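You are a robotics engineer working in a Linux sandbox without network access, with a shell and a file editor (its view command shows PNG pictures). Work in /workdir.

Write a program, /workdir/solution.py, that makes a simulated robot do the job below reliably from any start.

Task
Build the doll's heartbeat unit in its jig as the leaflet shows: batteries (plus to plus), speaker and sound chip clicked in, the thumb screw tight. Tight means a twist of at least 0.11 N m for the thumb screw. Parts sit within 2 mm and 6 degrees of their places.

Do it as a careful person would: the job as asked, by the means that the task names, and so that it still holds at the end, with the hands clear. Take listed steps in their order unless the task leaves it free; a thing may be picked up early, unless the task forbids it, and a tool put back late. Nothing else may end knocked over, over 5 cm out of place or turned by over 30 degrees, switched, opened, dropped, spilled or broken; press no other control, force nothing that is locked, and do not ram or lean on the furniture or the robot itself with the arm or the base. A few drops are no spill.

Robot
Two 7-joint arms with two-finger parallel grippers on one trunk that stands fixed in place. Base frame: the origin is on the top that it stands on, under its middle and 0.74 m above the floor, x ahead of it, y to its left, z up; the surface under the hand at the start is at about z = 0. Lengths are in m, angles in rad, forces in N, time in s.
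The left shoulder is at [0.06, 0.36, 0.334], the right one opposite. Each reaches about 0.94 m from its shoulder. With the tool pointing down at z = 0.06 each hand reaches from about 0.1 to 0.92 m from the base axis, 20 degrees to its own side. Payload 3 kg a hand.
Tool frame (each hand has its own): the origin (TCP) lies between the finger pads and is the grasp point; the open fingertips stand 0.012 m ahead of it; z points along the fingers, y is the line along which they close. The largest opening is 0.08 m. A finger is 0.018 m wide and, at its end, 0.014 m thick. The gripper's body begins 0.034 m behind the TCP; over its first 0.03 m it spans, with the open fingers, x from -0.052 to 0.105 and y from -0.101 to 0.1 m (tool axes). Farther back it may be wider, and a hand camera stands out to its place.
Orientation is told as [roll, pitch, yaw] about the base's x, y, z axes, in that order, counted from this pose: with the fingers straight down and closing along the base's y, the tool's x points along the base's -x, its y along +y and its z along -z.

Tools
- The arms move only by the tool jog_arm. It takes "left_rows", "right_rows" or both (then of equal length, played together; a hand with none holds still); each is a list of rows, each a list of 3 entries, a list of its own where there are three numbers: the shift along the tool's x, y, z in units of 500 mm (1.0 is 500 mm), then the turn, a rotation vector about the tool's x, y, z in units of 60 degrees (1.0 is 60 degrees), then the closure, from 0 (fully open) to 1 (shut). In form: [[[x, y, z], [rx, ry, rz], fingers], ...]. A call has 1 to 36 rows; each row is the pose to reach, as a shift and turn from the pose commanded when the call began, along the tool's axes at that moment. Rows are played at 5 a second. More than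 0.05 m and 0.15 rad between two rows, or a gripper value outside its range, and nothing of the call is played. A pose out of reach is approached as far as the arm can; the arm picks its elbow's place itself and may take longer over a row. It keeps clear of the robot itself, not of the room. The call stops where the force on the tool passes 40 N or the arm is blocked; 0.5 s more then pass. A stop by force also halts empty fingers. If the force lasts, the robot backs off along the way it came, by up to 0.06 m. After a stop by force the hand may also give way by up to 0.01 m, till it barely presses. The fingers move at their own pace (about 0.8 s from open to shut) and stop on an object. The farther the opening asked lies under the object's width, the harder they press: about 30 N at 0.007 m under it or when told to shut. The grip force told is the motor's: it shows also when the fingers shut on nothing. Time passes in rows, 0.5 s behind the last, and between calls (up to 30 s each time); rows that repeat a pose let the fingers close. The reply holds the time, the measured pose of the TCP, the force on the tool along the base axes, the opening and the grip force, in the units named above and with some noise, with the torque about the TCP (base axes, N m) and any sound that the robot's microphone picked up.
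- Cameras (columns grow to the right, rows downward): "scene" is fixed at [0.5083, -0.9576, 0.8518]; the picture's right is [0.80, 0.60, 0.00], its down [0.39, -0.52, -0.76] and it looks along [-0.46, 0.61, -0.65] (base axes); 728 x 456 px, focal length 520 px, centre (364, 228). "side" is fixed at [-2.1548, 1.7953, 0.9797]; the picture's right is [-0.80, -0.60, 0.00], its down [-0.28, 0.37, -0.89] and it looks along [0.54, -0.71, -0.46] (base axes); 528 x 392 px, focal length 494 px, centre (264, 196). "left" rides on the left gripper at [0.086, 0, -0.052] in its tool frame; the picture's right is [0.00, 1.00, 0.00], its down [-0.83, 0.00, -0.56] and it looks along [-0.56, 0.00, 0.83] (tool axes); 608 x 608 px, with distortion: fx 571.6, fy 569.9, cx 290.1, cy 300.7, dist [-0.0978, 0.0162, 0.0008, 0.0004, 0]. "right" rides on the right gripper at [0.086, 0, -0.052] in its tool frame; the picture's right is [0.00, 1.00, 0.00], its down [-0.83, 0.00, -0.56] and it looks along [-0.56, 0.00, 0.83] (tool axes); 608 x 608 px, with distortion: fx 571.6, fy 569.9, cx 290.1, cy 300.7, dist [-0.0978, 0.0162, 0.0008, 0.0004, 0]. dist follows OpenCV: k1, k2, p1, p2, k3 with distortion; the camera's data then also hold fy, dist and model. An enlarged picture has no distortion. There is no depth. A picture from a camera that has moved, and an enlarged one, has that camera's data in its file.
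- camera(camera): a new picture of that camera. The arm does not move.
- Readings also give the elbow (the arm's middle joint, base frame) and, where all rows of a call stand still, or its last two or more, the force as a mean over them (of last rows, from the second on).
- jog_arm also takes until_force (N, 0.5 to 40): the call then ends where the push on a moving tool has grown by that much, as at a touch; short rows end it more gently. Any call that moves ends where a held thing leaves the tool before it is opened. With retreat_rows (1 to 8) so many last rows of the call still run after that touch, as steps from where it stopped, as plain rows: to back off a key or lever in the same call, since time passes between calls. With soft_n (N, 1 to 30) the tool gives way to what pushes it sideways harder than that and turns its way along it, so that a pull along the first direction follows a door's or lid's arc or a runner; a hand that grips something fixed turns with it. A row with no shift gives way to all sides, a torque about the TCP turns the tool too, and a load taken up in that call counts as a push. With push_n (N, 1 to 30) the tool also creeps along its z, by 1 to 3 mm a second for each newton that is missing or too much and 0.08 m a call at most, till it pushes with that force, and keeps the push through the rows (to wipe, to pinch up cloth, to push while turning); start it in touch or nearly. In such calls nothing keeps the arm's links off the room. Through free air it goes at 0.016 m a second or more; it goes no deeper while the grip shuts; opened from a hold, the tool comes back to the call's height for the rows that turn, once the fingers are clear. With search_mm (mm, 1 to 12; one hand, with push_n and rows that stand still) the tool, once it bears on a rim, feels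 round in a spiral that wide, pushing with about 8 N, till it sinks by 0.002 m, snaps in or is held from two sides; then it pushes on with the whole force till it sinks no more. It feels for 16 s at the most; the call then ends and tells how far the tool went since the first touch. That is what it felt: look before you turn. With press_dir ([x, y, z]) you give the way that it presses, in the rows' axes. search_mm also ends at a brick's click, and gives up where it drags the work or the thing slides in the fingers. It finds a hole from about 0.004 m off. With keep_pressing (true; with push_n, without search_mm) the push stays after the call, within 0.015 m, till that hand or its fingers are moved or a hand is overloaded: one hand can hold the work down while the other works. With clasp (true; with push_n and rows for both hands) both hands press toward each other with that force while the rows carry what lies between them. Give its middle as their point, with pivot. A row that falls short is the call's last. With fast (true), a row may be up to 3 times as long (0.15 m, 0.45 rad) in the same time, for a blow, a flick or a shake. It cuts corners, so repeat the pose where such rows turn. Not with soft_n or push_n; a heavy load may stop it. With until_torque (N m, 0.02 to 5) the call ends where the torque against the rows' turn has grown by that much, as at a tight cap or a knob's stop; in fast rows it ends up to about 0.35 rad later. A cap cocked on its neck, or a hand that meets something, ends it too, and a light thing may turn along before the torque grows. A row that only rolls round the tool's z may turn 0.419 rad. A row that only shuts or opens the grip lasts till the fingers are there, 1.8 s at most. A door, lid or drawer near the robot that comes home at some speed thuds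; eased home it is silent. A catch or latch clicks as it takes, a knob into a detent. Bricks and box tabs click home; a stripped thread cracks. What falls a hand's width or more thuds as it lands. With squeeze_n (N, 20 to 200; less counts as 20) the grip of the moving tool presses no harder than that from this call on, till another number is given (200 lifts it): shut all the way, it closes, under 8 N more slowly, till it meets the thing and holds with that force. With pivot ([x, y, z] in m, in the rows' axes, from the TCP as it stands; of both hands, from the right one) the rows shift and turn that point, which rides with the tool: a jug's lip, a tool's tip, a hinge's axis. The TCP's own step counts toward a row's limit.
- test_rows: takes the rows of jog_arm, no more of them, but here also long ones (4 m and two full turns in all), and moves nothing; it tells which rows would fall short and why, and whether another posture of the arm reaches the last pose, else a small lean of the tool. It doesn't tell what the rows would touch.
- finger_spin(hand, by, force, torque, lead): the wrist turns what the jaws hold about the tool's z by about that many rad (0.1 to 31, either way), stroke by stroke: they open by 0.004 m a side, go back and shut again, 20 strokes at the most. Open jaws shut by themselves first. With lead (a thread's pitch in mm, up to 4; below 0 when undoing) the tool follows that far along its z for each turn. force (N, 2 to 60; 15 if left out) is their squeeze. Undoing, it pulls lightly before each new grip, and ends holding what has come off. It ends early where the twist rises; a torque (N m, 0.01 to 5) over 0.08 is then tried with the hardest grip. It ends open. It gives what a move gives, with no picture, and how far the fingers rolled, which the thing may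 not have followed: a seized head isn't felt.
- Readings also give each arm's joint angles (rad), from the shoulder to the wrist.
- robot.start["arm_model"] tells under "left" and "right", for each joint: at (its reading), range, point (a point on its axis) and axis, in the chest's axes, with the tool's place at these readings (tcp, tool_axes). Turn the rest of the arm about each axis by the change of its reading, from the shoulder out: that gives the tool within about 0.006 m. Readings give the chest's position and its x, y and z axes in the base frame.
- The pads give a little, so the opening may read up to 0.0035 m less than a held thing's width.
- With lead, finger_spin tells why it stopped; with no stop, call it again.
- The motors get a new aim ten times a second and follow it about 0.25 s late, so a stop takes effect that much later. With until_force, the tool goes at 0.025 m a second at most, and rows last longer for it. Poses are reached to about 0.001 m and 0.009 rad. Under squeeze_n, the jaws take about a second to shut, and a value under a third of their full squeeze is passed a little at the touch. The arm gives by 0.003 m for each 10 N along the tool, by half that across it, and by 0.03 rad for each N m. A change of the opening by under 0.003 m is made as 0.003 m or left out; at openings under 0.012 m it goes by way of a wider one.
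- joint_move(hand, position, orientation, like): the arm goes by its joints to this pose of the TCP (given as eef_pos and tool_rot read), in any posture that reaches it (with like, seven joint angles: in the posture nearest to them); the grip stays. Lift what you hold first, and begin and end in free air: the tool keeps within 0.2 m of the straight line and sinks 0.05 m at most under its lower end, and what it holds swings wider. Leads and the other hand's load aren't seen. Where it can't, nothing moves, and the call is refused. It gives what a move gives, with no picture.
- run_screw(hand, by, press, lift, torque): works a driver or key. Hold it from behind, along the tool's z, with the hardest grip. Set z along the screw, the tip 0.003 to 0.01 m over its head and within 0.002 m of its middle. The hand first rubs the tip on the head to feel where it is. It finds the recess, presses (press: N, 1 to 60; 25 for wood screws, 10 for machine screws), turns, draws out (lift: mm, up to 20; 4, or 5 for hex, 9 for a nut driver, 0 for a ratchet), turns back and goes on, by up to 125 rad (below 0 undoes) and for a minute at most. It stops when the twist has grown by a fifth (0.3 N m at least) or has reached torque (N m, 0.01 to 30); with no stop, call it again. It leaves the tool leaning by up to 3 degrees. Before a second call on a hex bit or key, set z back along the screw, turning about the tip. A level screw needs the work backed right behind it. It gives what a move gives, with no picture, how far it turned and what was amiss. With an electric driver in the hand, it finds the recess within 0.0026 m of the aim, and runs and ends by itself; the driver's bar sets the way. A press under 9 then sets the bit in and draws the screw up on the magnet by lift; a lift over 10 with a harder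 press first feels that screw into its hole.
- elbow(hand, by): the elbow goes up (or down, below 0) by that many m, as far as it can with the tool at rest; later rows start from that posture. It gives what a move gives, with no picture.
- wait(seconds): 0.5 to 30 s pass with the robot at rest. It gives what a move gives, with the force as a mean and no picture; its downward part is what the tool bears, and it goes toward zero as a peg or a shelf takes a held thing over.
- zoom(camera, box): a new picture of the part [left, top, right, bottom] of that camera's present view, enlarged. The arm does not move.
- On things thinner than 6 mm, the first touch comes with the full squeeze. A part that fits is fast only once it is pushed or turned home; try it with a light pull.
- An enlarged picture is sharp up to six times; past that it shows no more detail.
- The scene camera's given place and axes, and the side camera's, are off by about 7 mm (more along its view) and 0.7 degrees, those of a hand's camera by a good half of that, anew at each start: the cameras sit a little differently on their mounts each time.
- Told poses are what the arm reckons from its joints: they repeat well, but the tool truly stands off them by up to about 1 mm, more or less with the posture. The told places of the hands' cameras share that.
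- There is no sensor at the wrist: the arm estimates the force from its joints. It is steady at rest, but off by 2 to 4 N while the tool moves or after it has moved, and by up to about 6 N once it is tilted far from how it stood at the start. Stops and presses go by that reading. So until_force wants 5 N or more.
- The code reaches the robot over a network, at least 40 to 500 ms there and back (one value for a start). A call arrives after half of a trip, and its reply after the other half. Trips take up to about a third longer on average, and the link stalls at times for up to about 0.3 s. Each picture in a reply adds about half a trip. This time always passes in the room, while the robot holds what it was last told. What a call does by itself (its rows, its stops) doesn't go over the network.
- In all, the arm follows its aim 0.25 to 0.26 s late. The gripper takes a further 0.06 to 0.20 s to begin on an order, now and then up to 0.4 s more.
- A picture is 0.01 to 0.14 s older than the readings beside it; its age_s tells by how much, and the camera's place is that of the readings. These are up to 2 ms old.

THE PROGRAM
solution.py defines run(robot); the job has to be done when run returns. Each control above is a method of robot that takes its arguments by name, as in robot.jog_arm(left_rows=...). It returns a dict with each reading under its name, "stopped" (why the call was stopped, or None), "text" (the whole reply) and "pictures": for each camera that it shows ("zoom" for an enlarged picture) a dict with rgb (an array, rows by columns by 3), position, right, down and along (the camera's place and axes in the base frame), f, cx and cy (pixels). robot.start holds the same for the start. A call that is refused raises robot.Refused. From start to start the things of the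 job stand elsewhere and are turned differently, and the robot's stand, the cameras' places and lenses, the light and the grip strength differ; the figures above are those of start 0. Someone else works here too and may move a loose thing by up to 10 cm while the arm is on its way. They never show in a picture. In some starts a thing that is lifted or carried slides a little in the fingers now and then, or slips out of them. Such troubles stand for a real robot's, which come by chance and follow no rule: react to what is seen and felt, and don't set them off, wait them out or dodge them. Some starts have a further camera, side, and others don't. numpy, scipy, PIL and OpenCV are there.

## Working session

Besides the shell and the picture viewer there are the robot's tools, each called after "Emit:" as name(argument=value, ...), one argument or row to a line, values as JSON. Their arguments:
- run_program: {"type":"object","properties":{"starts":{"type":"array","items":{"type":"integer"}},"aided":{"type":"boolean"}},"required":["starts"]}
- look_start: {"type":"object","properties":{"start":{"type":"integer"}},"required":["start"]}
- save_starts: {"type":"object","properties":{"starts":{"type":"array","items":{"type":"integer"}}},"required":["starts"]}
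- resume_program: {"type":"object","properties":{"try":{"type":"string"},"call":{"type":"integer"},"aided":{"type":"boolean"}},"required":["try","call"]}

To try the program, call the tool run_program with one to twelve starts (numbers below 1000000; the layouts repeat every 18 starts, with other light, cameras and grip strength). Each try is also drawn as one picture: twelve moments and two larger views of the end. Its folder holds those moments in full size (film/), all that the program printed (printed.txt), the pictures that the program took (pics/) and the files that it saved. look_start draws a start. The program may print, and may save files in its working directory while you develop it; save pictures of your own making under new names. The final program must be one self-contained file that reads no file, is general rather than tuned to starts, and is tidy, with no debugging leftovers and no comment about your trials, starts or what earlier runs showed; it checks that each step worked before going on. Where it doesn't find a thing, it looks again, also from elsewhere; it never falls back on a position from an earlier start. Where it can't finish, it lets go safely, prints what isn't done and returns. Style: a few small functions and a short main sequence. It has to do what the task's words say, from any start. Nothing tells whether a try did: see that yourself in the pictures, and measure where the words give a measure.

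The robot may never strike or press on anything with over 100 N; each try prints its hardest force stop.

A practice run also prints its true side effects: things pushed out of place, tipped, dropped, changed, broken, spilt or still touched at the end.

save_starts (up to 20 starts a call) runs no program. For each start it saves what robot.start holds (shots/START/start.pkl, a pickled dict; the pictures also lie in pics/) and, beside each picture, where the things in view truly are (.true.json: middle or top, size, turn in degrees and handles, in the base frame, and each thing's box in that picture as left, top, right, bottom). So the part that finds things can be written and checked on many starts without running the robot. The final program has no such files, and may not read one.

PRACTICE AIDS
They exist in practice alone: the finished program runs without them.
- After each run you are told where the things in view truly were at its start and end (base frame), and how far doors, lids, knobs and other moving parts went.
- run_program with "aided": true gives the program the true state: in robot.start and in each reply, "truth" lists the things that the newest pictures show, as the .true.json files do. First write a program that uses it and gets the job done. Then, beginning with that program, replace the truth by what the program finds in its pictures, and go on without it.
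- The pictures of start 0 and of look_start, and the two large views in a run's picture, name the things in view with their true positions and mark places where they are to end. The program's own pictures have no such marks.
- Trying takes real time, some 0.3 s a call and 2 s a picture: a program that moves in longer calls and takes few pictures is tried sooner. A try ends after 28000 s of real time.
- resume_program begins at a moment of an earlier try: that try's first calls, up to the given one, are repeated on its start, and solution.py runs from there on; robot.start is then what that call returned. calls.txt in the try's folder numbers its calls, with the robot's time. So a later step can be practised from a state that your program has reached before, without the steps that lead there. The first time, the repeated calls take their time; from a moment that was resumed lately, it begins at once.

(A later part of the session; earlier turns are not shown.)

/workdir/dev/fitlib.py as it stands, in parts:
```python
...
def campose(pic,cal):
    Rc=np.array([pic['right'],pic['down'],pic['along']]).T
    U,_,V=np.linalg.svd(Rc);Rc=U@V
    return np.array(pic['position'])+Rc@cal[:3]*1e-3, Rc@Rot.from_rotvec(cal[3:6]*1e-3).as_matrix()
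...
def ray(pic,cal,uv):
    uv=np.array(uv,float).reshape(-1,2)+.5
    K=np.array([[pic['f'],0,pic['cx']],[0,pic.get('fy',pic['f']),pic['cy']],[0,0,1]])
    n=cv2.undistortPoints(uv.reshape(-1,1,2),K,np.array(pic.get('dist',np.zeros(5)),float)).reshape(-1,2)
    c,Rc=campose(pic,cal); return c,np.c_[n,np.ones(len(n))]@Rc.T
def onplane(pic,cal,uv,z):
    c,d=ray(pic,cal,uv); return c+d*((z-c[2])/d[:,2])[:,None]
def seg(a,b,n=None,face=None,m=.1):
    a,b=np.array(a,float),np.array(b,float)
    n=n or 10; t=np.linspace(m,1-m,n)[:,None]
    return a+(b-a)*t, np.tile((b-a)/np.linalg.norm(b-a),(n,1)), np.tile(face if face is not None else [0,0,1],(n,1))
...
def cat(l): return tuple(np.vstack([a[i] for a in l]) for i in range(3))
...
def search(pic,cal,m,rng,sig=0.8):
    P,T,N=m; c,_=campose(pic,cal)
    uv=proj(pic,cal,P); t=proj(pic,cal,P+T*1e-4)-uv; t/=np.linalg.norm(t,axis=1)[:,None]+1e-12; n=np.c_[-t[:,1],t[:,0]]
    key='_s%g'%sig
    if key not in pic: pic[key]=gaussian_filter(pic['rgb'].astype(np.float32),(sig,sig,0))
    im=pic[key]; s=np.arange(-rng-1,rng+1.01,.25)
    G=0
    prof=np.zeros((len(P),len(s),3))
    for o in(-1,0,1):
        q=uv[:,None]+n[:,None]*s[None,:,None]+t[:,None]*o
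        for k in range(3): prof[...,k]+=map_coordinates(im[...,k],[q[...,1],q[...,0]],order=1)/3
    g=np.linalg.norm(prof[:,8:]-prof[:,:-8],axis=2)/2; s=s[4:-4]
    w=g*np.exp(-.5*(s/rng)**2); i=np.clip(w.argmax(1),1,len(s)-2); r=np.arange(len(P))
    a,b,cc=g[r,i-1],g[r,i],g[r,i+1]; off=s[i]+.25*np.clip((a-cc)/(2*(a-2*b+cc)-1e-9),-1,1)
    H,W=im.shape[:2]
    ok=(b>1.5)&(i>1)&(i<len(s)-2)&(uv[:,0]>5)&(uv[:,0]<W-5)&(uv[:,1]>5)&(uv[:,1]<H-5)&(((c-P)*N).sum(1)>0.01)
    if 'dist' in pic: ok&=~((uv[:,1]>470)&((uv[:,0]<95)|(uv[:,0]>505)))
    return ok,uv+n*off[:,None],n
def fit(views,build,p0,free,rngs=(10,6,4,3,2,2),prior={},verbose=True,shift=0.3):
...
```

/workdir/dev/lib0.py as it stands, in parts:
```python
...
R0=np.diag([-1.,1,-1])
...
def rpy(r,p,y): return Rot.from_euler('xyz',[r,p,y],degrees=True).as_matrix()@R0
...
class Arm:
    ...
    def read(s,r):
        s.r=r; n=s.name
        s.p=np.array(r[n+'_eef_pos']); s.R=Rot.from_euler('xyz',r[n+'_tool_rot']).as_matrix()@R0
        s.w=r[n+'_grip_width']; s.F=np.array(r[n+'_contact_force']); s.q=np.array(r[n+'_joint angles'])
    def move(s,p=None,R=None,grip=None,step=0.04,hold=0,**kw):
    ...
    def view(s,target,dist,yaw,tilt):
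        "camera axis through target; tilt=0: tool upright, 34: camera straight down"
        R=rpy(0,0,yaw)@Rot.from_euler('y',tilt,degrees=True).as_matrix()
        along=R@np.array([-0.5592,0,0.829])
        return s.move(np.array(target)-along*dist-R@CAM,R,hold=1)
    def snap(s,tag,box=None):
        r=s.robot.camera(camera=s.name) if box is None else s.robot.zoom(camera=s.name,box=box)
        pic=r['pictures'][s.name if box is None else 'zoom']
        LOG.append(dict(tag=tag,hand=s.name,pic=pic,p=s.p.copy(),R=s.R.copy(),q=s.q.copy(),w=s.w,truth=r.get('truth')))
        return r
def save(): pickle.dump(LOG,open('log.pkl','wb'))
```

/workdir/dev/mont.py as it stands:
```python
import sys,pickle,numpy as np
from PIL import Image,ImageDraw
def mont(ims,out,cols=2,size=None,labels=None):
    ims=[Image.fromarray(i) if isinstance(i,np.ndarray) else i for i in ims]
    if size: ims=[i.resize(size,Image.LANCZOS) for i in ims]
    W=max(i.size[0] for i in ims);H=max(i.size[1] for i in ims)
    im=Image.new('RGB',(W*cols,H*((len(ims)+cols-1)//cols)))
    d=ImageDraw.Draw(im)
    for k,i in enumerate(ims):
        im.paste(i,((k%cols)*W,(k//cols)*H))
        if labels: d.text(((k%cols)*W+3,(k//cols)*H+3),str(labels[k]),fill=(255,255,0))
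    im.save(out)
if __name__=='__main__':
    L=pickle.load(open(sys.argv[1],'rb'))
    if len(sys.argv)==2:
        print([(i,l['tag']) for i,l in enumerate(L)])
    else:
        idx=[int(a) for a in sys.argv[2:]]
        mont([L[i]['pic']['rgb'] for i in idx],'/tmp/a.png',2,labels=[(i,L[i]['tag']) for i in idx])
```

View /tmp/a.png

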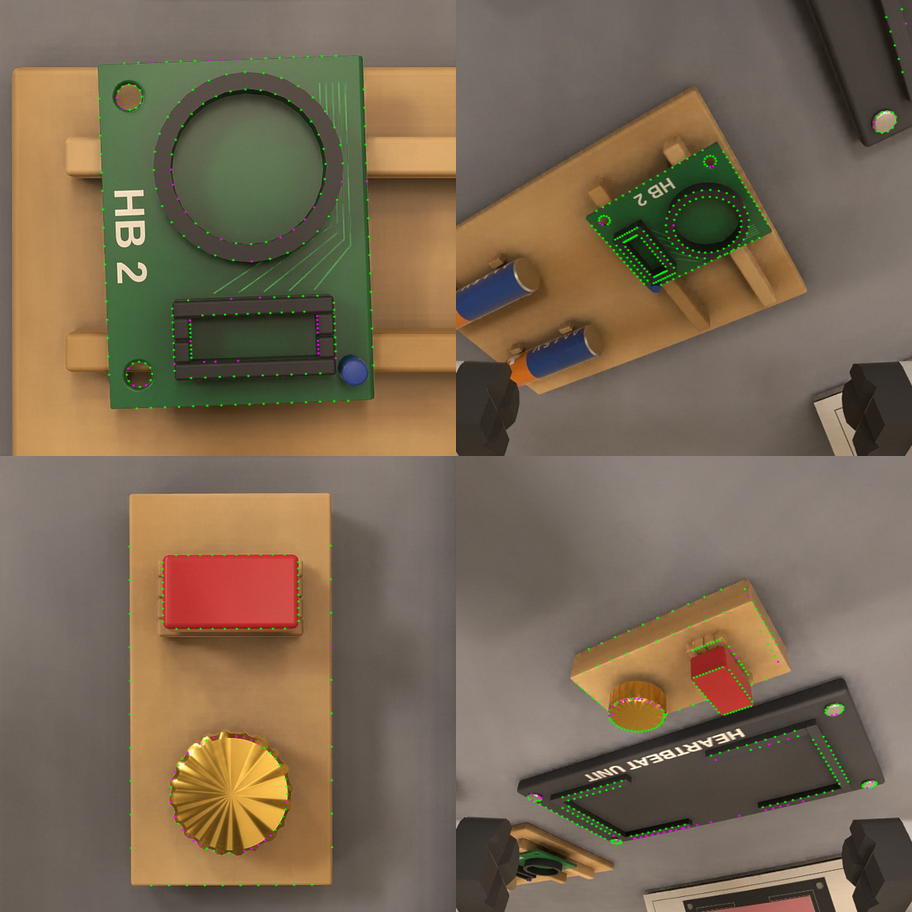

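```bash
cd /workdir/dev && cat >> lib0.py <<'EOF'
def jm(s,p,R):
    sg=1 if s.name=='right' else -1
    az=np.arctan2(p[1]+sg*.36,p[0]-.06); e=Rot.from_matrix(R@R0).as_euler('xyz')
    like=[sg*az,0.0,0,2.3,0,0.9,sg*(az-e[2])]
    r=s.robot.joint_move(hand=s.name,position=[float(a) for a in p],orientation=[float(a) for a in e],like=like)
    s.read(r); s.cp,s.cR=np.array(p,float),R.copy()
    print('JM',s.name,'t',r['time'],'p',s.p,'err',np.round((s.p-p)*1e3,1),'q',np.round(s.q,2),r['stopped'])
    return r
Arm.jm=jm
def ry(a): return Rot.from_euler('y',a,degrees=True).as_matrix()
def rx(a): return Rot.from_euler('x',a,degrees=True).as_matrix()
def quiet(): 
    import builtins
    builtins.print=lambda *a,**k:None
EOF
cat > ex2.py <<'EOF'
def calib(A,sg):
    J=np.array([0.29,-0.06,0.0])
    for yaw in (90,45,0,-35):
        A.move(J+[0,0,0.11],rpy(0,0,sg*yaw),hold=1); A.snap('cal')
    for yaw in (50,130,175):
        A.move(J+[0,0,0.11],rpy(0,0,sg*yaw),hold=1); A.snap('cal')
    A.move(J+[0,0,0.11],rpy(0,0,sg*90),hold=1)
    A.view(J,0.22,sg*90,25); A.snap('cal')
    A.view(J,0.22,sg*90,-15); A.snap('cal')
    A.move(J+[0.04,0,0.12],rpy(0,0,sg*90)@rx(sg*-20),hold=1); A.snap('cal')
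    A.move(J+[0,0,0.06],rpy(0,0,sg*90),hold=1); A.snap('cal')
    A.move(J+[0,0,0.18],rpy(0,0,sg*90),hold=1); A.snap('cal')
    A.move([0.26,-0.13 if sg>0 else 0.06,0.12],rpy(0,0,sg*120),hold=1)
    for g in (0,0.25,0.5,0.75,1):
        A.move(grip=g,hold=3); A.snap('fing')
        if g in(0.5,0.75): A.snap('fingz',[140,330,430,608])
    A.move(grip=0,hold=3)
def run(robot):
    L,R=Arm(robot,'left'),Arm(robot,'right')
    L.move([L.p[0],L.p[1],0.37]); R.move([R.p[0],R.p[1],0.37])
    L.jm([0.30,0.68,0.37],rpy(0,0,30))
    R.jm([0.33,-0.12,0.30],rpy(0,0,90))
    calib(R,1)
    R.move([0.25,-0.15,0.25],rpy(0,0,140)); R.snap('mast')
    R.move([0.22,-0.03,0.25],rpy(0,0,180)); R.snap('mast')
    R.move([0.22,-0.13,0.12],rpy(0,0,150)@ry(-25)); R.snap('mast')
    R.move([0.33,-0.15,0.30],rpy(0,0,90))
    R.jm([0.30,-0.68,0.37],rpy(0,0,-30))
    L.jm([0.33,0.0,0.30],rpy(0,0,-90))
    calib(L,-1)
    L.move([0.30,0.12,0.20],rpy(0,0,-90))
    L.move([0.30,0.12,0.20],rpy(0,0,90-180),grip=0.7)
    R.jm([0.30,-0.25,0.30],rpy(0,0,90))
    R.view([0.30,0.12,0.20],0.25,90,-45); R.snap('other'); R.snap('otherz',[220,230,360,370])
    L.move(R=rpy(0,0,-45));R.snap('otherz',[220,230,360,370])
    L.move(R=rpy(0,0,0),grip=0);R.snap('other')
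    L.move(R=rpy(0,0,-90),grip=1,hold=4);R.snap('otherz',[220,230,360,370])
    save()
EOF
cat lib0.py ex2.py > ../solution.py
```

```text
(no output)
```

Emit:
run_program(
  starts=[3],
  aided=true,
)

```text
start 3: the program ran to its end; ended at 135 s after 103 calls; force stops 0; side effects: none; picture: runs/005_start3/film.png
truly, at the start (base frame, m): heartbeat case middle [0.354, 0.141, 0.014], turned -103.0 degrees; circuit board middle [0.326, -0.217, 0.018], turned -88.0 degrees; heartbeat lid middle [0.236, 0.155, 0.014], turned -77.0 degrees; battery middle [0.318, -0.305, 0.013], turned -90.0 degrees; battery middle [0.362, -0.305, 0.013], turned -90.0 degrees; speaker middle [0.222, -0.195, 0.007], turned -107.0 degrees; sound chip middle [0.2, -0.004, 0.019], turned -90.0 degrees; thumb screw middle [0.2, -0.037, 0.015], turned -90.0 degrees; leaflet middle [0.554, 0.0, 0.133], turned -86.0 degrees; hollow doll leg middle [0.309, 0.312, 0.016], turned -90.0 degrees
truly, at the end (base frame, m): heartbeat case middle [0.354, 0.141, 0.014], turned -103.0 degrees; circuit board middle [0.326, -0.217, 0.018], turned -88.0 degrees; heartbeat lid middle [0.236, 0.155, 0.014], turned -77.0 degrees; battery middle [0.318, -0.305, 0.013], turned -90.0 degrees; battery middle [0.362, -0.305, 0.013], turned -90.0 degrees; speaker middle [0.222, -0.195, 0.007], turned -107.0 degrees; sound chip middle [0.2, -0.004, 0.019], turned -90.0 degrees; thumb screw middle [0.2, -0.037, 0.015], turned -90.0 degrees; hollow doll leg middle [0.309, 0.312, 0.016], turned -90.0 degrees; leaflet middle [0.554, 0.0, 0.133], turned -86.0 degrees; hollow doll head middle [0.31, 0.395, 0.031], turned -90.0 degrees
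] None []
left t 103.0 p [ 0.2898 -0.0596  0.1804] err mm [-0.2  0.4  0.4] rot [ 0.     0.002 -0.003] F [-0.1 -0.2 -1.6] w 0.0799 q [ 1.04  0.04  0.02  2.46  0.    0.64 -0.5 ] None []
left t 105.0 p [0.2601 0.0605 0.1198] err mm [ 0.1  0.5 -0.2] rot [0.001 0.002 0.   ] F [-0.8  0.6  0. ] w 0.0799 q [ 1.   -0.08 -0.01  2.85 -0.    0.37 -1.11] None []
left t 106.5 p [0.26   0.0598 0.1196] err mm [ 0.  -0.2 -0.4] rot [ 0.     0.    -0.002] F [-0.4  0.3  0.4] w 0.0799 q [ 1.   -0.08 -0.01  2.85 -0.    0.37 -1.11] None []
left t 108.5 p [0.26   0.0598 0.1195] err mm [ 0.  -0.2 -0.5] rot [ 0.     0.    -0.002] F [-0.4  0.4  0.3] w 0.0601 q [ 1.   -0.08 -0.01  2.85 -0.    0.37 -1.11] None []
left t 110.5 p [0.26   0.0598 0.1195] err mm [ 0.  -0.2 -0.5] rot [ 0.     0.    -0.002] F [-0.5  0.4  0.2] w 0.04 q [ 1.   -0.08 -0.01  2.85 -0.    0.37 -1.11] None []
left t 112.9 p [0.26   0.0598 0.1195] err mm [ 0.  -0.2 -0.5] rot [ 0.     0.    -0.002] F [-0.4  0.4  0.2] w 0.02 q [ 1.   -0.08 -0.01  2.85 -0.    0.37 -1.11] None []
left t 115.2 p [0.26   0.0598 0.1195] err mm [ 0.  -0.2 -0.5] rot [ 0.     0.    -0.002] F [-0.5  0.4  0.2] w 0.0 q [ 1.   -0.08 -0.01  2.85 -0.    0.37 -1.11] None []
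left t 117.6 p [0.26   0.0598 0.1194] err mm [ 0.  -0.2 -0.6] rot [ 0.     0.    -0.002] F [-0.4  0.4  0.2] w 0.0795 q [ 1.   -0.08 -0.01  2.85 -0.    0.37 -1.11] None []
left t 119.2 p [0.3002 0.1205 0.1998] err mm [ 0.2  0.5 -0.2] rot [-0.004 -0.002  0.002] F [ 0.1 -0.6  1.1] w 0.0795 q [ 0.87 -0.42 -0.1   2.89 -0.06  0.67 -0.74] None []
left t 120.7 p [0.3002 0.1203 0.1996] err mm [ 0.2  0.3 -0.4] rot [-0.002 -0.002 -0.   ] F [ 0.  -0.5  1. ] w 0.0242 q [ 0.87 -0.42 -0.1   2.89 -0.07  0.67 -0.74] None []
JM right t 123.9 p [ 0.2999 -0.2501  0.2996] err [-0.1 -0.1 -0.4] q [ 0.44 -0.95 -0.    2.93 -0.    1.16 -1.13] None
right t 126.0 p [ 0.3   -0.028  0.272] err mm [ 0.  -0.2  0.3] rot [-0.003  0.001 -0.002] F [1.6 2.  0.8] w 0.0795 q [ 1.42 -0.56 -0.49  2.89  1.08  0.22 -1.66] None []
left t 128.6 p [0.3    0.1201 0.2001] err mm [0.  0.1 0.1] rot [ 0.    -0.003  0.003] F [-0.5 -1.3 -0.5] w 0.0242 q [ 0.73 -0.42  0.06  2.89  0.04  0.67 -0.02] None []
left t 130.8 p [0.3001 0.1205 0.2002] err mm [0.1 0.5 0.2] rot [ 0.002 -0.002  0.004] F [ 0.   1.1 -0.4] w 0.0799 q [ 0.59 -0.43  0.22  2.88  0.14  0.68  0.69] None []
left t 135.0 p [0.2998 0.1205 0.1999] err mm [-0.2  0.5 -0.1] rot [-0.002 -0.     0.002] F [0.1 0.4 0.1] w 0.0 q [ 0.85 -0.42 -0.07  2.89 -0.04  0.67 -0.75] None []
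```

```bash
cd /workdir/runs/005_start3; python3 /workdir/dev/mont.py log.pkl; grep JM printed.txt; python3 - <<'EOF'
import sys;sys.path.insert(0,'/workdir/dev')
from mont import *
L=pickle.load(open('log.pkl','rb'))
idx=[i for i,l in enumerate(L) if l['tag'] in('mast','otherz')]+[15,17,18]
mont([L[i]['pic']['rgb'] for i in idx],'/tmp/a.png',3,size=(480,480),labels=idx)
EOF
```

```text
[(0, 'cal'), (1, 'cal'), (2, 'cal'), (3, 'cal'), (4, 'cal'), (5, 'cal'), (6, 'cal'), (7, 'cal'), (8, 'cal'), (9, 'cal'), (10, 'cal'), (11, 'cal'), (12, 'fing'), (13, 'fing'), (14, 'fing'), (15, 'fingz'), (16, 'fing'), (17, 'fingz'), (18, 'fing'), (19, 'mast'), (20, 'mast'), (21, 'mast'), (22, 'cal'), (23, 'cal'), (24, 'cal'), (25, 'cal'), (26, 'cal'), (27, 'cal'), (28, 'cal'), (29, 'cal'), (30, 'cal'), (31, 'cal'), (32, 'cal'), (33, 'cal'), (34, 'fing'), (35, 'fing'), (36, 'fing'), (37, 'fingz'), (38, 'fing'), (39, 'fingz'), (40, 'fing'), (41, 'other'), (42, 'otherz'), (43, 'otherz'), (44, 'other'), (45, 'otherz')]
JM left t 5.7 p [0.3011 0.6794 0.3699] err [ 1.1 -0.6 -0.1] q [-0.94 -0.48  0.02  2.46  0.01  1.16 -0.41] None
JM right t 8.0 p [ 0.3299 -0.1202  0.2998] err [-0.1 -0.2 -0.2] q [ 0.71 -0.55  0.02  2.7   0.01  0.99 -0.85] None
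JM right t 66.7 p [ 0.2996 -0.6805  0.3697] err [-0.4 -0.5 -0.3] q [-0.94 -0.48  0.01  2.45  0.01  1.17 -0.42] None
JM left t 71.4 p [ 0.3305 -0.0004  0.3002] err [ 0.5 -0.4  0.2] q [ 0.93 -0.25 -0.    2.43  0.    0.96 -0.64] None
JM right t 123.9 p [ 0.2999 -0.2501  0.2996] err [-0.1 -0.1 -0.4] q [ 0.44 -0.95 -0.    2.93 -0.    1.16 -1.13] None
```

View /tmp/a.png

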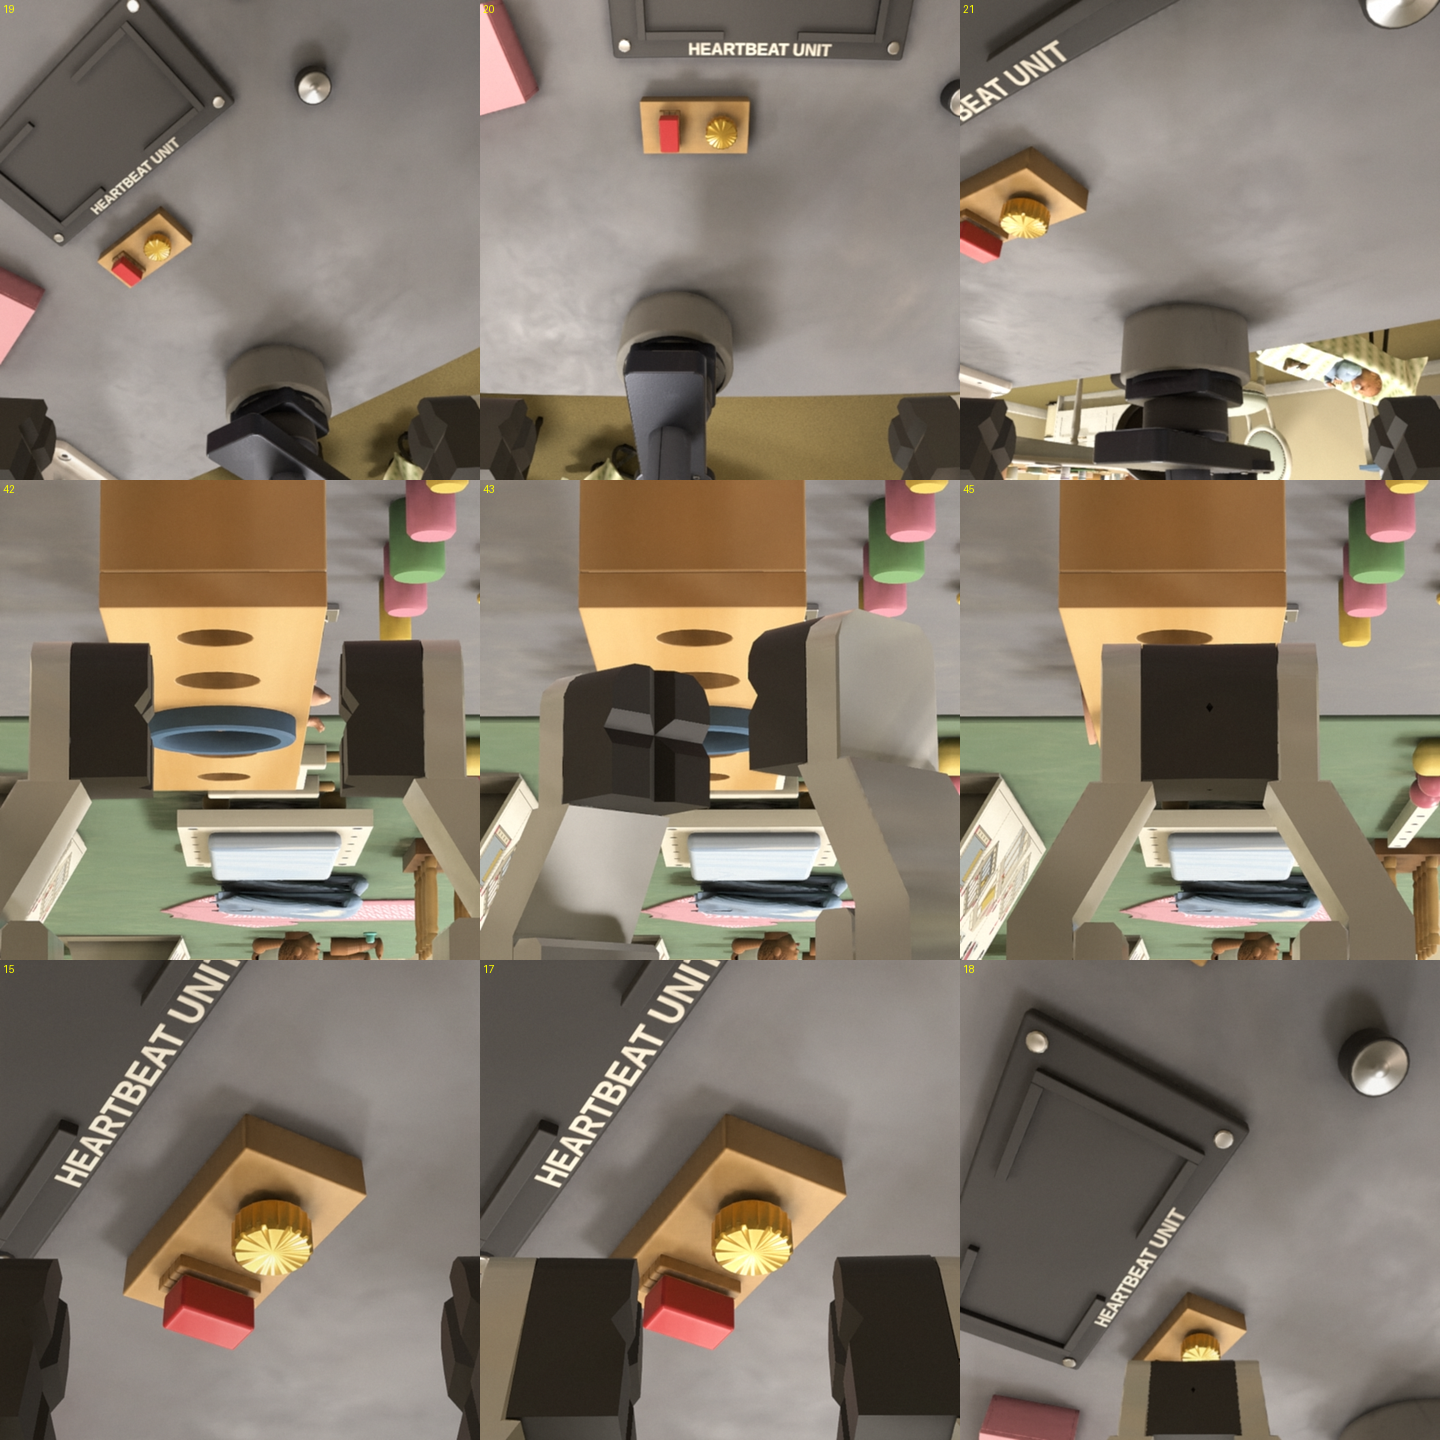

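```bash
cd /workdir/dev && cat > g6.py <<'EOF'
from models import *
import warnings;warnings.simplefilter('ignore')
L=pickle.load(open('../runs/005_start3/log.pkl','rb'))
out={}
for h,f,o in(('right','pr.pkl',0),('left','pl.pkl',22)):
    p=pickle.load(open(f,'rb'))
    p={k:v for k,v in p.items() if not(k[0]=='s' and k[1].isdigit())}
    p.update(jx=290,jy=-60,jz=-.65)
    if h=='left': p.update(left0=-2,left1=0.5,left2=1)
    V=lambda i,*o:(L[i]['pic'],L[i]['hand'],o)
    cal=[h+str(i) for i in range(6)]
    vs=[V(o+i,'jig') for i in range(12)]
    p,_=fit(vs,build,p,cal+'jx jy jz ja'.split(),rngs=(10,8,6,4,3),shift=0,verbose=False)
    p,ims=fit(vs,build,p,cal+'jx jy jz ja jsx jsy jsr jpx jpy jrz jrt jhx jhy jtz'.split(),rngs=(3,2,2,1.5),shift=.15)
    out[h]=np.array([p[c] for c in cal])
pickle.dump(out,open('cal3.pkl','wb'))
EOF
time python3 g6.py
```

```text
median res 0.213 2198
right0=-0.69(0.18), right1=-3.37(0.21), right2=6.24(0.44), right3=-0.58(0.33), right4=1.64(1.05), right5=2.53(1.58), jx=289.97(0.06), jy=-59.98(0.08), jz=0.04(0.36), ja=-0.03(0.11), jsx=38.03(0.08), jsy=81.93(0.18), jsr=3.66(0.02), jpx=29.96(0.06), jpy=68.58(0.15), jrz=11.63(0.04), jrt=4.61(0.02), jhx=44.60(0.10), jhy=89.62(0.19), jtz=7.24(0.06)
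shifts [(-0.04, -0.03, -0.16), (0.02, -0.18, -0.24), (0.04, -0.02, -0.41), (-0.02, 0.04, -0.18), (0.03, 0.05, -0.04), (-0.01, -0.04, 0.03), (-0.02, 0.11, -0.09), (0.05, 0.07, 0.04), (-0.06, 0.28, 0.21), (-0.01, -0.17, 0.06), (-0.02, -0.13, 0.05), (0.04, 0.01, 0.03)]
median res 0.21 2289
left0=-1.02(0.22), left1=-1.68(0.19), left2=1.34(0.60), left3=-2.83(0.32), left4=-5.86(1.16), left5=-1.70(1.69), jx=290.74(0.09), jy=-58.50(0.08), jz=-0.01(0.30), ja=0.15(0.12), jsx=38.05(0.11), jsy=82.02(0.24), jsr=3.75(0.02), jpx=29.97(0.09), jpy=68.65(0.20), jrz=11.72(0.04), jrt=4.68(0.02), jhx=44.68(0.13), jhy=89.71(0.26), jtz=7.35(0.06)
shifts [(-0.04, -0.04, -0.13), (0.11, 0.03, 0.09), (-0.08, 0.23, -0.05), (-0.0, -0.03, 0.03), (0.1, -0.15, 0.03), (-0.25, -0.08, -0.28), (0.18, 0.04, 0.02), (-0.0, -0.03, 0.03), (-0.01, -0.0, 0.11), (-0.34, 0.08, -0.0), (0.09, 0.03, -0.08), (-0.23, 0.02, -0.19)]
real	0m10.695s
user	0m17.847s
sys	0m0.600s
```

```bash
cd /workdir/dev && cat > g7.py <<'EOF'
from models import *
L=pickle.load(open('../runs/005_start3/log.pkl','rb'));cal=pickle.load(open('cal3.pkl','rb'))
from PIL import Image
ims=[]
for i in(13,14,36,38):
    im=L[i]['pic']['rgb'][448:608]; im=(255*(im/255.)**.6).astype(np.uint8)
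    ims.append(cv2.resize(im,None,fx=2,fy=2,interpolation=cv2.INTER_CUBIC)); print(L[i]['w'])
mont(ims,'/tmp/a.png',1)
def tri(l,h):
    A=np.zeros((3,3));b=np.zeros(3)
    for i,u,v in l:
        c,d=ray(L[i]['pic'],cal[h],[(u,v)]);d=d[0]/np.linalg.norm(d[0]);M=np.eye(3)-np.outer(d,d);A+=M;b+=M@c
    return np.linalg.solve(A,b)*1e3
k=608/480
print('mast',tri([(19,207*k,441*k),(20,145*k,375*k),(21,136*k,445*k)],'right'),tri([(19,237*k,430*k),(20,222*k,372*k)],'right'))
print(onplane(L[20]['pic'],cal['right'],[(197*k,289*k),(140*k,335*k),(253*k,335*k)],0.0)*1e3)
# left finger seen by the right camera, in left tool frame
for i,pts in((45,[(143,165),(357,165),(143,303),(357,303),(181,165),(318,165),(181,300),(250,228)]),):
    c,d=ray(L[i]['pic'],cal['right'],np.array(pts)*k); P=c+d*((0.1205-0.0095-c[1])/d[:,1])[:,None]; print((P-[.2998,.1205,.1999])*1e3)
EOF
python3 g7.py
```

```text
0.0601
0.04
0.04
0.02
mast [64.867 27.395 96.091] [ 91.928 -25.133 118.291]
[[ 51.005  -1.858   0.   ]
 [ -6.067  54.024   0.   ]
 [ -5.604 -51.76    0.   ]]
[[ 13.644  -9.5   -10.485]
 [-12.451  -9.5   -10.354]
 [ 13.561  -9.5     6.552]
 [-12.18   -9.5     6.678]
 [  9.009  -9.5   -10.461]
 [ -7.696  -9.5   -10.377]
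 [  8.99   -9.5     6.209]
 [  0.638  -9.5    -2.585]]
```

View /tmp/a.png

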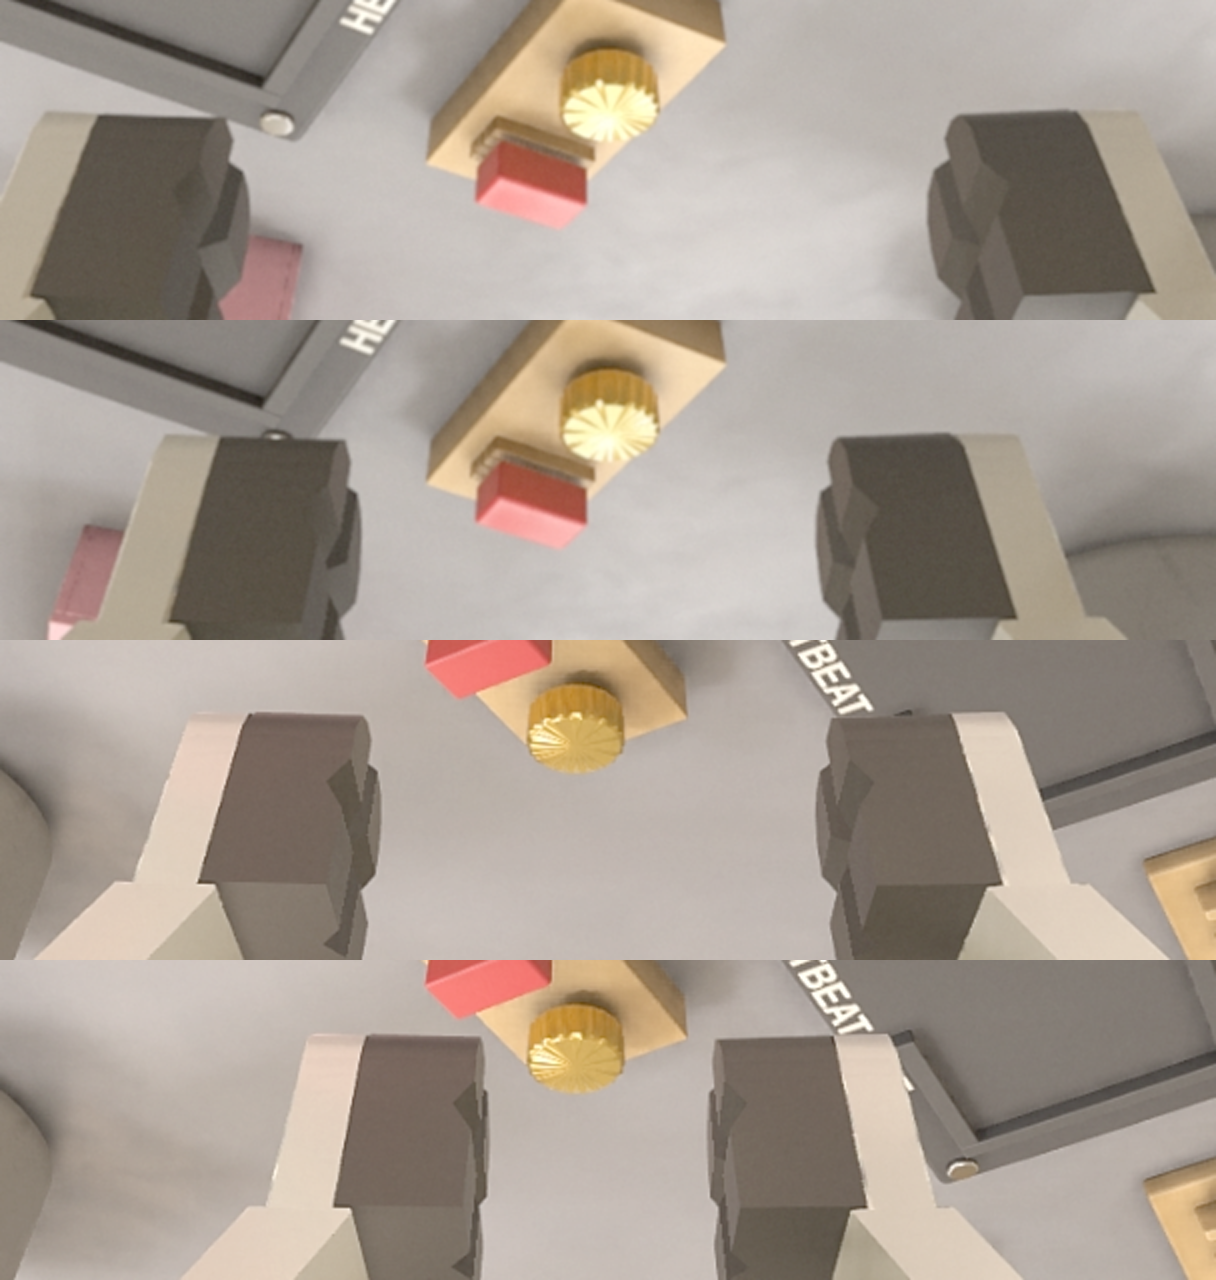

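```bash
cd /workdir/dev && cat > g8.py <<'EOF'
from models import *
import warnings;warnings.simplefilter('ignore')
L=pickle.load(open('../runs/005_start3/log.pkl','rb'));cal=pickle.load(open('cal3.pkl','rb'))
A=np.array([[0,1,0],[-np.cos(np.radians(34.2)),0,-np.sin(np.radians(34.2))],[-np.sin(np.radians(34.2)),0,np.cos(np.radians(34.2))]]).T
for h in('right','left'):
    ts=[];Rs=[]
    for l in L:
        if l['hand']==h:
            c,Rc=campose(l['pic'],np.zeros(6)); ts.append(l['R'].T@(c-l['p'])); Rs.append(l['R'].T@Rc)
    print(h,np.mean(ts,0)*1e3,np.std(ts,0)*1e3,Rot.from_matrix(Rs).mean().as_matrix().round(5).tolist())
    t=np.mean(ts,0);Rm=Rot.from_matrix(Rs).mean().as_matrix()
    def b(p,w):
        g=type('g',(),p);l=[];w=w*500
        for s in(1,-1):
            y=lambda a:s*(w+a)+g.y0
            l+=[seg((g.xf,y(g.tp),-5),(g.xf,y(g.tp),7),12,(1,0,0)),seg((g.xf,y(2),g.zb),(g.xf,y(8),g.zb),8,(1,0,0)),seg((g.xf-.7,y(1.5),g.zt),(g.xf-.7,y(8),g.zt),8,(1,0,0))]
        m=cat(l);return m[0]*1e-3,m[1],m[2]
    vs=[]
    for l in L:
        if l['hand']==h and l['tag'] in('fing','fingz') and l['w']<.07:
            pic=dict(l['pic']);pic.update(position=t,right=Rm[:,0],down=Rm[:,1],along=Rm[:,2]);pic['nomask']=1
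            vs.append((pic,h,(l['w'],)))
    p=dict(xf=8.75,tp=8.4,zb=-5.8,zt=9.5,y0=0);p.update({h+str(i):cal[h][i] for i in range(6)})
    p,ims=fit(vs,b,p,'xf tp zb zt y0'.split(),rngs=(8,6,4,3,2,2),shift=0)
    p,ims=fit(vs,b,p,'xf tp zb zt y0'.split()+[h+'4',h+'5'],rngs=(2,2),shift=0)
mont([i[400:] for i in ims],'/tmp/a.png')
EOF
sed -i "s/if 'dist' in pic: ok&=/if 'dist' in pic and 'nomask' not in pic: ok\&=/" fitlib.py; python3 g8.py
```

```text
right [ 86.43   -0.406 -52.156] [0.241 0.345 0.182] [[-0.00048, -0.82664, -0.56273], [1.0, -0.00047, -0.00016], [-0.00013, -0.56273, 0.82664]]
median res 0.184 181
xf=8.61(0.07), tp=9.51(0.03), zb=-6.56(0.06), zt=10.47(0.05), y0=-0.28(0.01)
median res 0.16 182
xf=8.66(0.08), tp=9.49(0.03), zb=-6.55(0.05), zt=10.43(0.06), y0=0.07(0.17), right4=5.93(1.64), right5=3.01(0.66)
left [ 87.273   0.499 -52.604] [0.846 0.585 0.197] [[-5e-05, -0.82697, -0.56224], [1.0, 0.00042, -0.00072], [0.00083, -0.56224, 0.82697]]
median res 0.179 254
xf=9.57(0.07), tp=9.51(0.02), zb=-5.89(0.04), zt=9.88(0.05), y0=0.49(0.01)
median res 0.164 254
xf=9.56(0.07), tp=9.52(0.02), zb=-5.88(0.04), zt=9.89(0.06), y0=0.63(0.14), left4=-4.19(1.26), left5=-1.46(0.59)
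```

```bash
cd /workdir/dev && cat > g9.py <<'EOF'
from models import *
L=pickle.load(open('../runs/005_start3/log.pkl','rb'))
for l in L[:19:2]+L[22:41:2]:
    c,Rc=campose(l['pic'],np.zeros(6)); print(l['hand'],l['tag'],l['R'].T@(c-l['p'])*1e3, l['p'], np.degrees(Rot.from_matrix(l['R']@np.diag([-1,1,-1])).as_euler('xyz')).round(1), (l['R'].T@Rc)[:,2])
EOF
python3 g9.py; for s in 0 1 2 3; do python3 -c "
import pickle,numpy as np
s=pickle.load(open('/workdir/shots/$s/start.pkl','rb'))
print([(s['pictures'][h]['position']-s[h+'_eef_pos']).round(4) for h in('left','right')])"; done
```

```text
right cal [ 86.704  -0.482 -51.927] [ 0.289 -0.059  0.11 ] [ 0.   0.1 90. ] [-0.564 -0.     0.826]
right cal [ 86.145  -0.38  -51.858] [ 0.29 -0.06  0.11] [-0.2 -0.2 -0.1] [-0.561  0.002  0.827]
right cal [ 86.016  -0.113 -52.214] [ 0.29 -0.06  0.11] [ 0.1  0.1 49.9] [-0.561  0.001  0.828]
right cal [ 86.508  -0.165 -52.   ] [ 0.29 -0.06  0.11] [  0.1   0.  175. ] [-0.562 -0.001  0.827]
right cal [ 85.858  -0.473 -52.228] [ 0.29  -0.13   0.117] [ -0.  -14.9  89.9] [-0.563  0.001  0.827]
right cal [ 86.498  -0.523 -52.373] [ 0.29 -0.06  0.06] [ 0.  -0.1 90.2] [-0.562  0.001  0.827]
right fing [ 86.612  -0.256 -52.173] [ 0.26 -0.13  0.12] [  0.   -0.1 120.1] [-0.563 -0.001  0.827]
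right fing [ 86.611  -0.256 -52.273] [ 0.26 -0.13  0.12] [  0.   -0.1 120.1] [-0.563 -0.001  0.827]
right fing [ 86.612  -0.256 -52.173] [ 0.26 -0.13  0.12] [  0.   -0.1 120.1] [-0.563 -0.001  0.827]
right fing [ 86.612  -0.256 -52.173] [ 0.26 -0.13  0.12] [  0.   -0.1 120.1] [-0.563 -0.001  0.827]
left cal [ 87.507   0.874 -52.453] [ 0.29 -0.06  0.11] [ -0.2   0.2 -89.8] [-0.563 -0.001  0.826]
left cal [ 85.601   1.131 -52.734] [ 0.29  -0.059  0.111] [-0.2  0.1  0.2] [-0.562  0.001  0.827]
left cal [ 86.24    1.475 -52.831] [ 0.29 -0.06  0.11] [ -0.1   0.1 -49.8] [-0.562 -0.     0.827]
left cal [ 87.64   -0.882 -52.635] [ 0.29 -0.06  0.11] [  -0.2    0.2 -175.1] [-0.562 -0.     0.827]
left cal [ 86.913   0.838 -52.708] [0.29  0.01  0.117] [  0.2 -15.  -90. ] [-0.561  0.001  0.828]
left cal [ 87.404   1.02  -52.5  ] [ 0.29 -0.06  0.06] [  0.    0.  -90.2] [-0.562 -0.002  0.827]
left fing [ 87.918   0.137 -52.7  ] [0.26 0.06 0.12] [   0.     0.  -120.1] [-0.562 -0.001  0.827]
left fing [ 87.918   0.137 -52.7  ] [0.26  0.06  0.119] [   0.     0.  -120.1] [-0.562 -0.001  0.827]
left fing [ 87.918   0.137 -52.6  ] [0.26  0.06  0.119] [   0.     0.  -120.1] [-0.562 -0.001  0.827]
left fing [ 87.918   0.137 -52.6  ] [0.26  0.06  0.119] [   0.     0.  -120.1] [-0.562 -0.001  0.827]
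[array([-0.0852, -0.0006,  0.0528]), array([-0.0864, -0.0004,  0.0518])]
[array([-0.0874, -0.0005,  0.0524]), array([-0.0869, -0.0002,  0.0521])]
[array([-0.0861, -0.0012,  0.0525]), array([-0.0864, -0.0003,  0.0515])]
[array([-0.0851,  0.0009,  0.0524]), array([-0.0861,  0.0001,  0.0523])]
```

```bash
cd /workdir/dev && cat >> fitlib.py <<'EOF'
_a=np.arcsin(0.5623)
MOUNT=np.array([[0,1,0],[-np.cos(_a),0,-np.sin(_a)],[-np.sin(_a),0,np.cos(_a)]]).T
def load(f):
    L=pickle.load(open(f,'rb'))
    for l in L:
        if l['hand'] in('left','right'):
            c,Rc=campose(l['pic'],np.zeros(6)); l['Rt']=Rc@MOUNT.T
            l['pic']['told']=c; l['pic']['position']=l['p']+l['Rt']@np.array([.086,0,-.052])
    return L
EOF
sed -i "s#L=pickle.load(open('../runs/005_start3/log.pkl','rb'))#L=load('../runs/005_start3/log.pkl')#" g6.py g8.py; python3 g6.py; python3 g8.py
```

```text
median res 0.214 2197
right0=-0.90(0.18), right1=-3.61(0.18), right2=5.56(0.33), right3=-0.61(0.32), right4=1.96(1.03), right5=2.06(1.51), jx=289.74(0.09), jy=-59.99(0.06), jz=-0.10(0.27), ja=0.01(0.10), jsx=38.13(0.06), jsy=82.14(0.13), jsr=3.67(0.02), jpx=30.03(0.05), jpy=68.76(0.10), jrz=11.63(0.04), jrt=4.62(0.01), jhx=44.70(0.07), jhy=89.86(0.14), jtz=7.23(0.06)
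shifts [(-0.21, 0.2, -0.03), (0.09, 0.01, -0.02), (0.12, -0.0, 0.0), (-0.07, 0.02, -0.04), (0.12, -0.17, 0.03), (0.05, 0.02, 0.13), (0.03, 0.01, 0.08), (0.03, 0.01, -0.12), (-0.04, -0.04, -0.0), (-0.1, -0.16, 0.01), (-0.06, 0.01, -0.0), (-0.03, 0.01, 0.0)]
median res 0.213 2291
left0=-1.01(0.21), left1=-2.03(0.18), left2=1.05(0.53), left3=-2.77(0.32), left4=-5.92(1.15), left5=-1.69(1.65), jx=289.81(0.07), jy=-59.42(0.08), jz=-0.60(0.31), ja=0.15(0.11), jsx=38.04(0.12), jsy=82.01(0.25), jsr=3.76(0.02), jpx=29.97(0.09), jpy=68.64(0.21), jrz=11.72(0.04), jrt=4.68(0.02), jhx=44.69(0.13), jhy=89.70(0.27), jtz=7.34(0.06)
shifts [(0.04, -0.1, -0.04), (0.06, -0.13, -0.03), (-0.02, 0.06, -0.11), (-0.22, -0.05, -0.04), (-0.25, -0.01, -0.15), (-0.17, 0.1, 0.0), (-0.02, 0.03, 0.09), (0.12, -0.01, 0.24), (0.0, 0.26, 0.38), (-0.02, -0.31, 0.16), (0.13, -0.01, 0.09), (-0.01, 0.19, -0.0)]
right [ 86.027   0.034 -51.955] [0.051 0.152 0.084] [[-0.00048, -0.82664, -0.56273], [1.0, -0.00047, -0.00016], [-0.00013, -0.56273, 0.82664]]
median res 0.221 181
xf=8.80(0.07), tp=9.50(0.03), zb=-6.70(0.06), zt=10.23(0.05), y0=-0.01(0.01)
median res 0.159 182
xf=8.84(0.08), tp=9.49(0.03), zb=-6.78(0.06), zt=10.20(0.06), y0=0.29(0.18), right4=5.89(1.76), right5=3.06(0.70)
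left [ 85.996   0.048 -52.006] [0.037 0.063 0.061] [[-5e-05, -0.82697, -0.56224], [1.0, 0.00042, -0.00072], [0.00083, -0.56224, 0.82697]]
median res 0.189 254
xf=8.76(0.07), tp=9.51(0.02), zb=-5.34(0.04), zt=10.43(0.05), y0=0.04(0.01)
median res 0.175 254
xf=8.76(0.07), tp=9.51(0.02), zb=-5.34(0.04), zt=10.43(0.06), y0=0.21(0.14), left4=-3.92(1.28), left5=-1.58(0.59)
```

```bash
cd /workdir/dev && sed -i "s/zb=-5.8,zt=9.5/zb=-6.7,zt=10.3/; s/tp=8.4/tp=9.5/; s/rngs=(8,6,4,3,2,2)/rngs=(3,3,2,2)/" g8.py && sed -i 's/^mont.*//' g8.py && cat >> g8.py <<'EOF'
    o=[i[400:] for i in ims if i is not None][:4]
    mont(o,f'/tmp/{h}.png')
mont([Image.open('/tmp/right.png'),Image.open('/tmp/left.png')],'/tmp/a.png',1)
EOF
sed -i '1a from PIL import Image' g8.py; python3 g8.py
```

```text
right [ 86.027   0.034 -51.955] [0.051 0.152 0.084] [[-0.00048, -0.82664, -0.56273], [1.0, -0.00047, -0.00016], [-0.00013, -0.56273, 0.82664]]
median res 0.224 182
xf=8.80(0.07), tp=9.50(0.03), zb=-6.62(0.05), zt=10.23(0.05), y0=-0.01(0.01)
median res 0.168 182
xf=8.84(0.08), tp=9.49(0.03), zb=-6.74(0.06), zt=10.20(0.06), y0=0.29(0.18), right4=5.83(1.78), right5=3.06(0.71)
left [ 85.996   0.048 -52.006] [0.037 0.063 0.061] [[-5e-05, -0.82697, -0.56224], [1.0, 0.00042, -0.00072], [0.00083, -0.56224, 0.82697]]
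median res 0.171 193
xf=8.76(0.07), tp=9.51(0.02), zb=-6.85(0.05), zt=10.43(0.05), y0=0.04(0.01)
median res 0.161 192
xf=8.76(0.07), tp=9.51(0.02), zb=-6.85(0.05), zt=10.43(0.05), y0=0.01(0.15), left4=-6.49(1.41), left5=-2.34(0.60)
```

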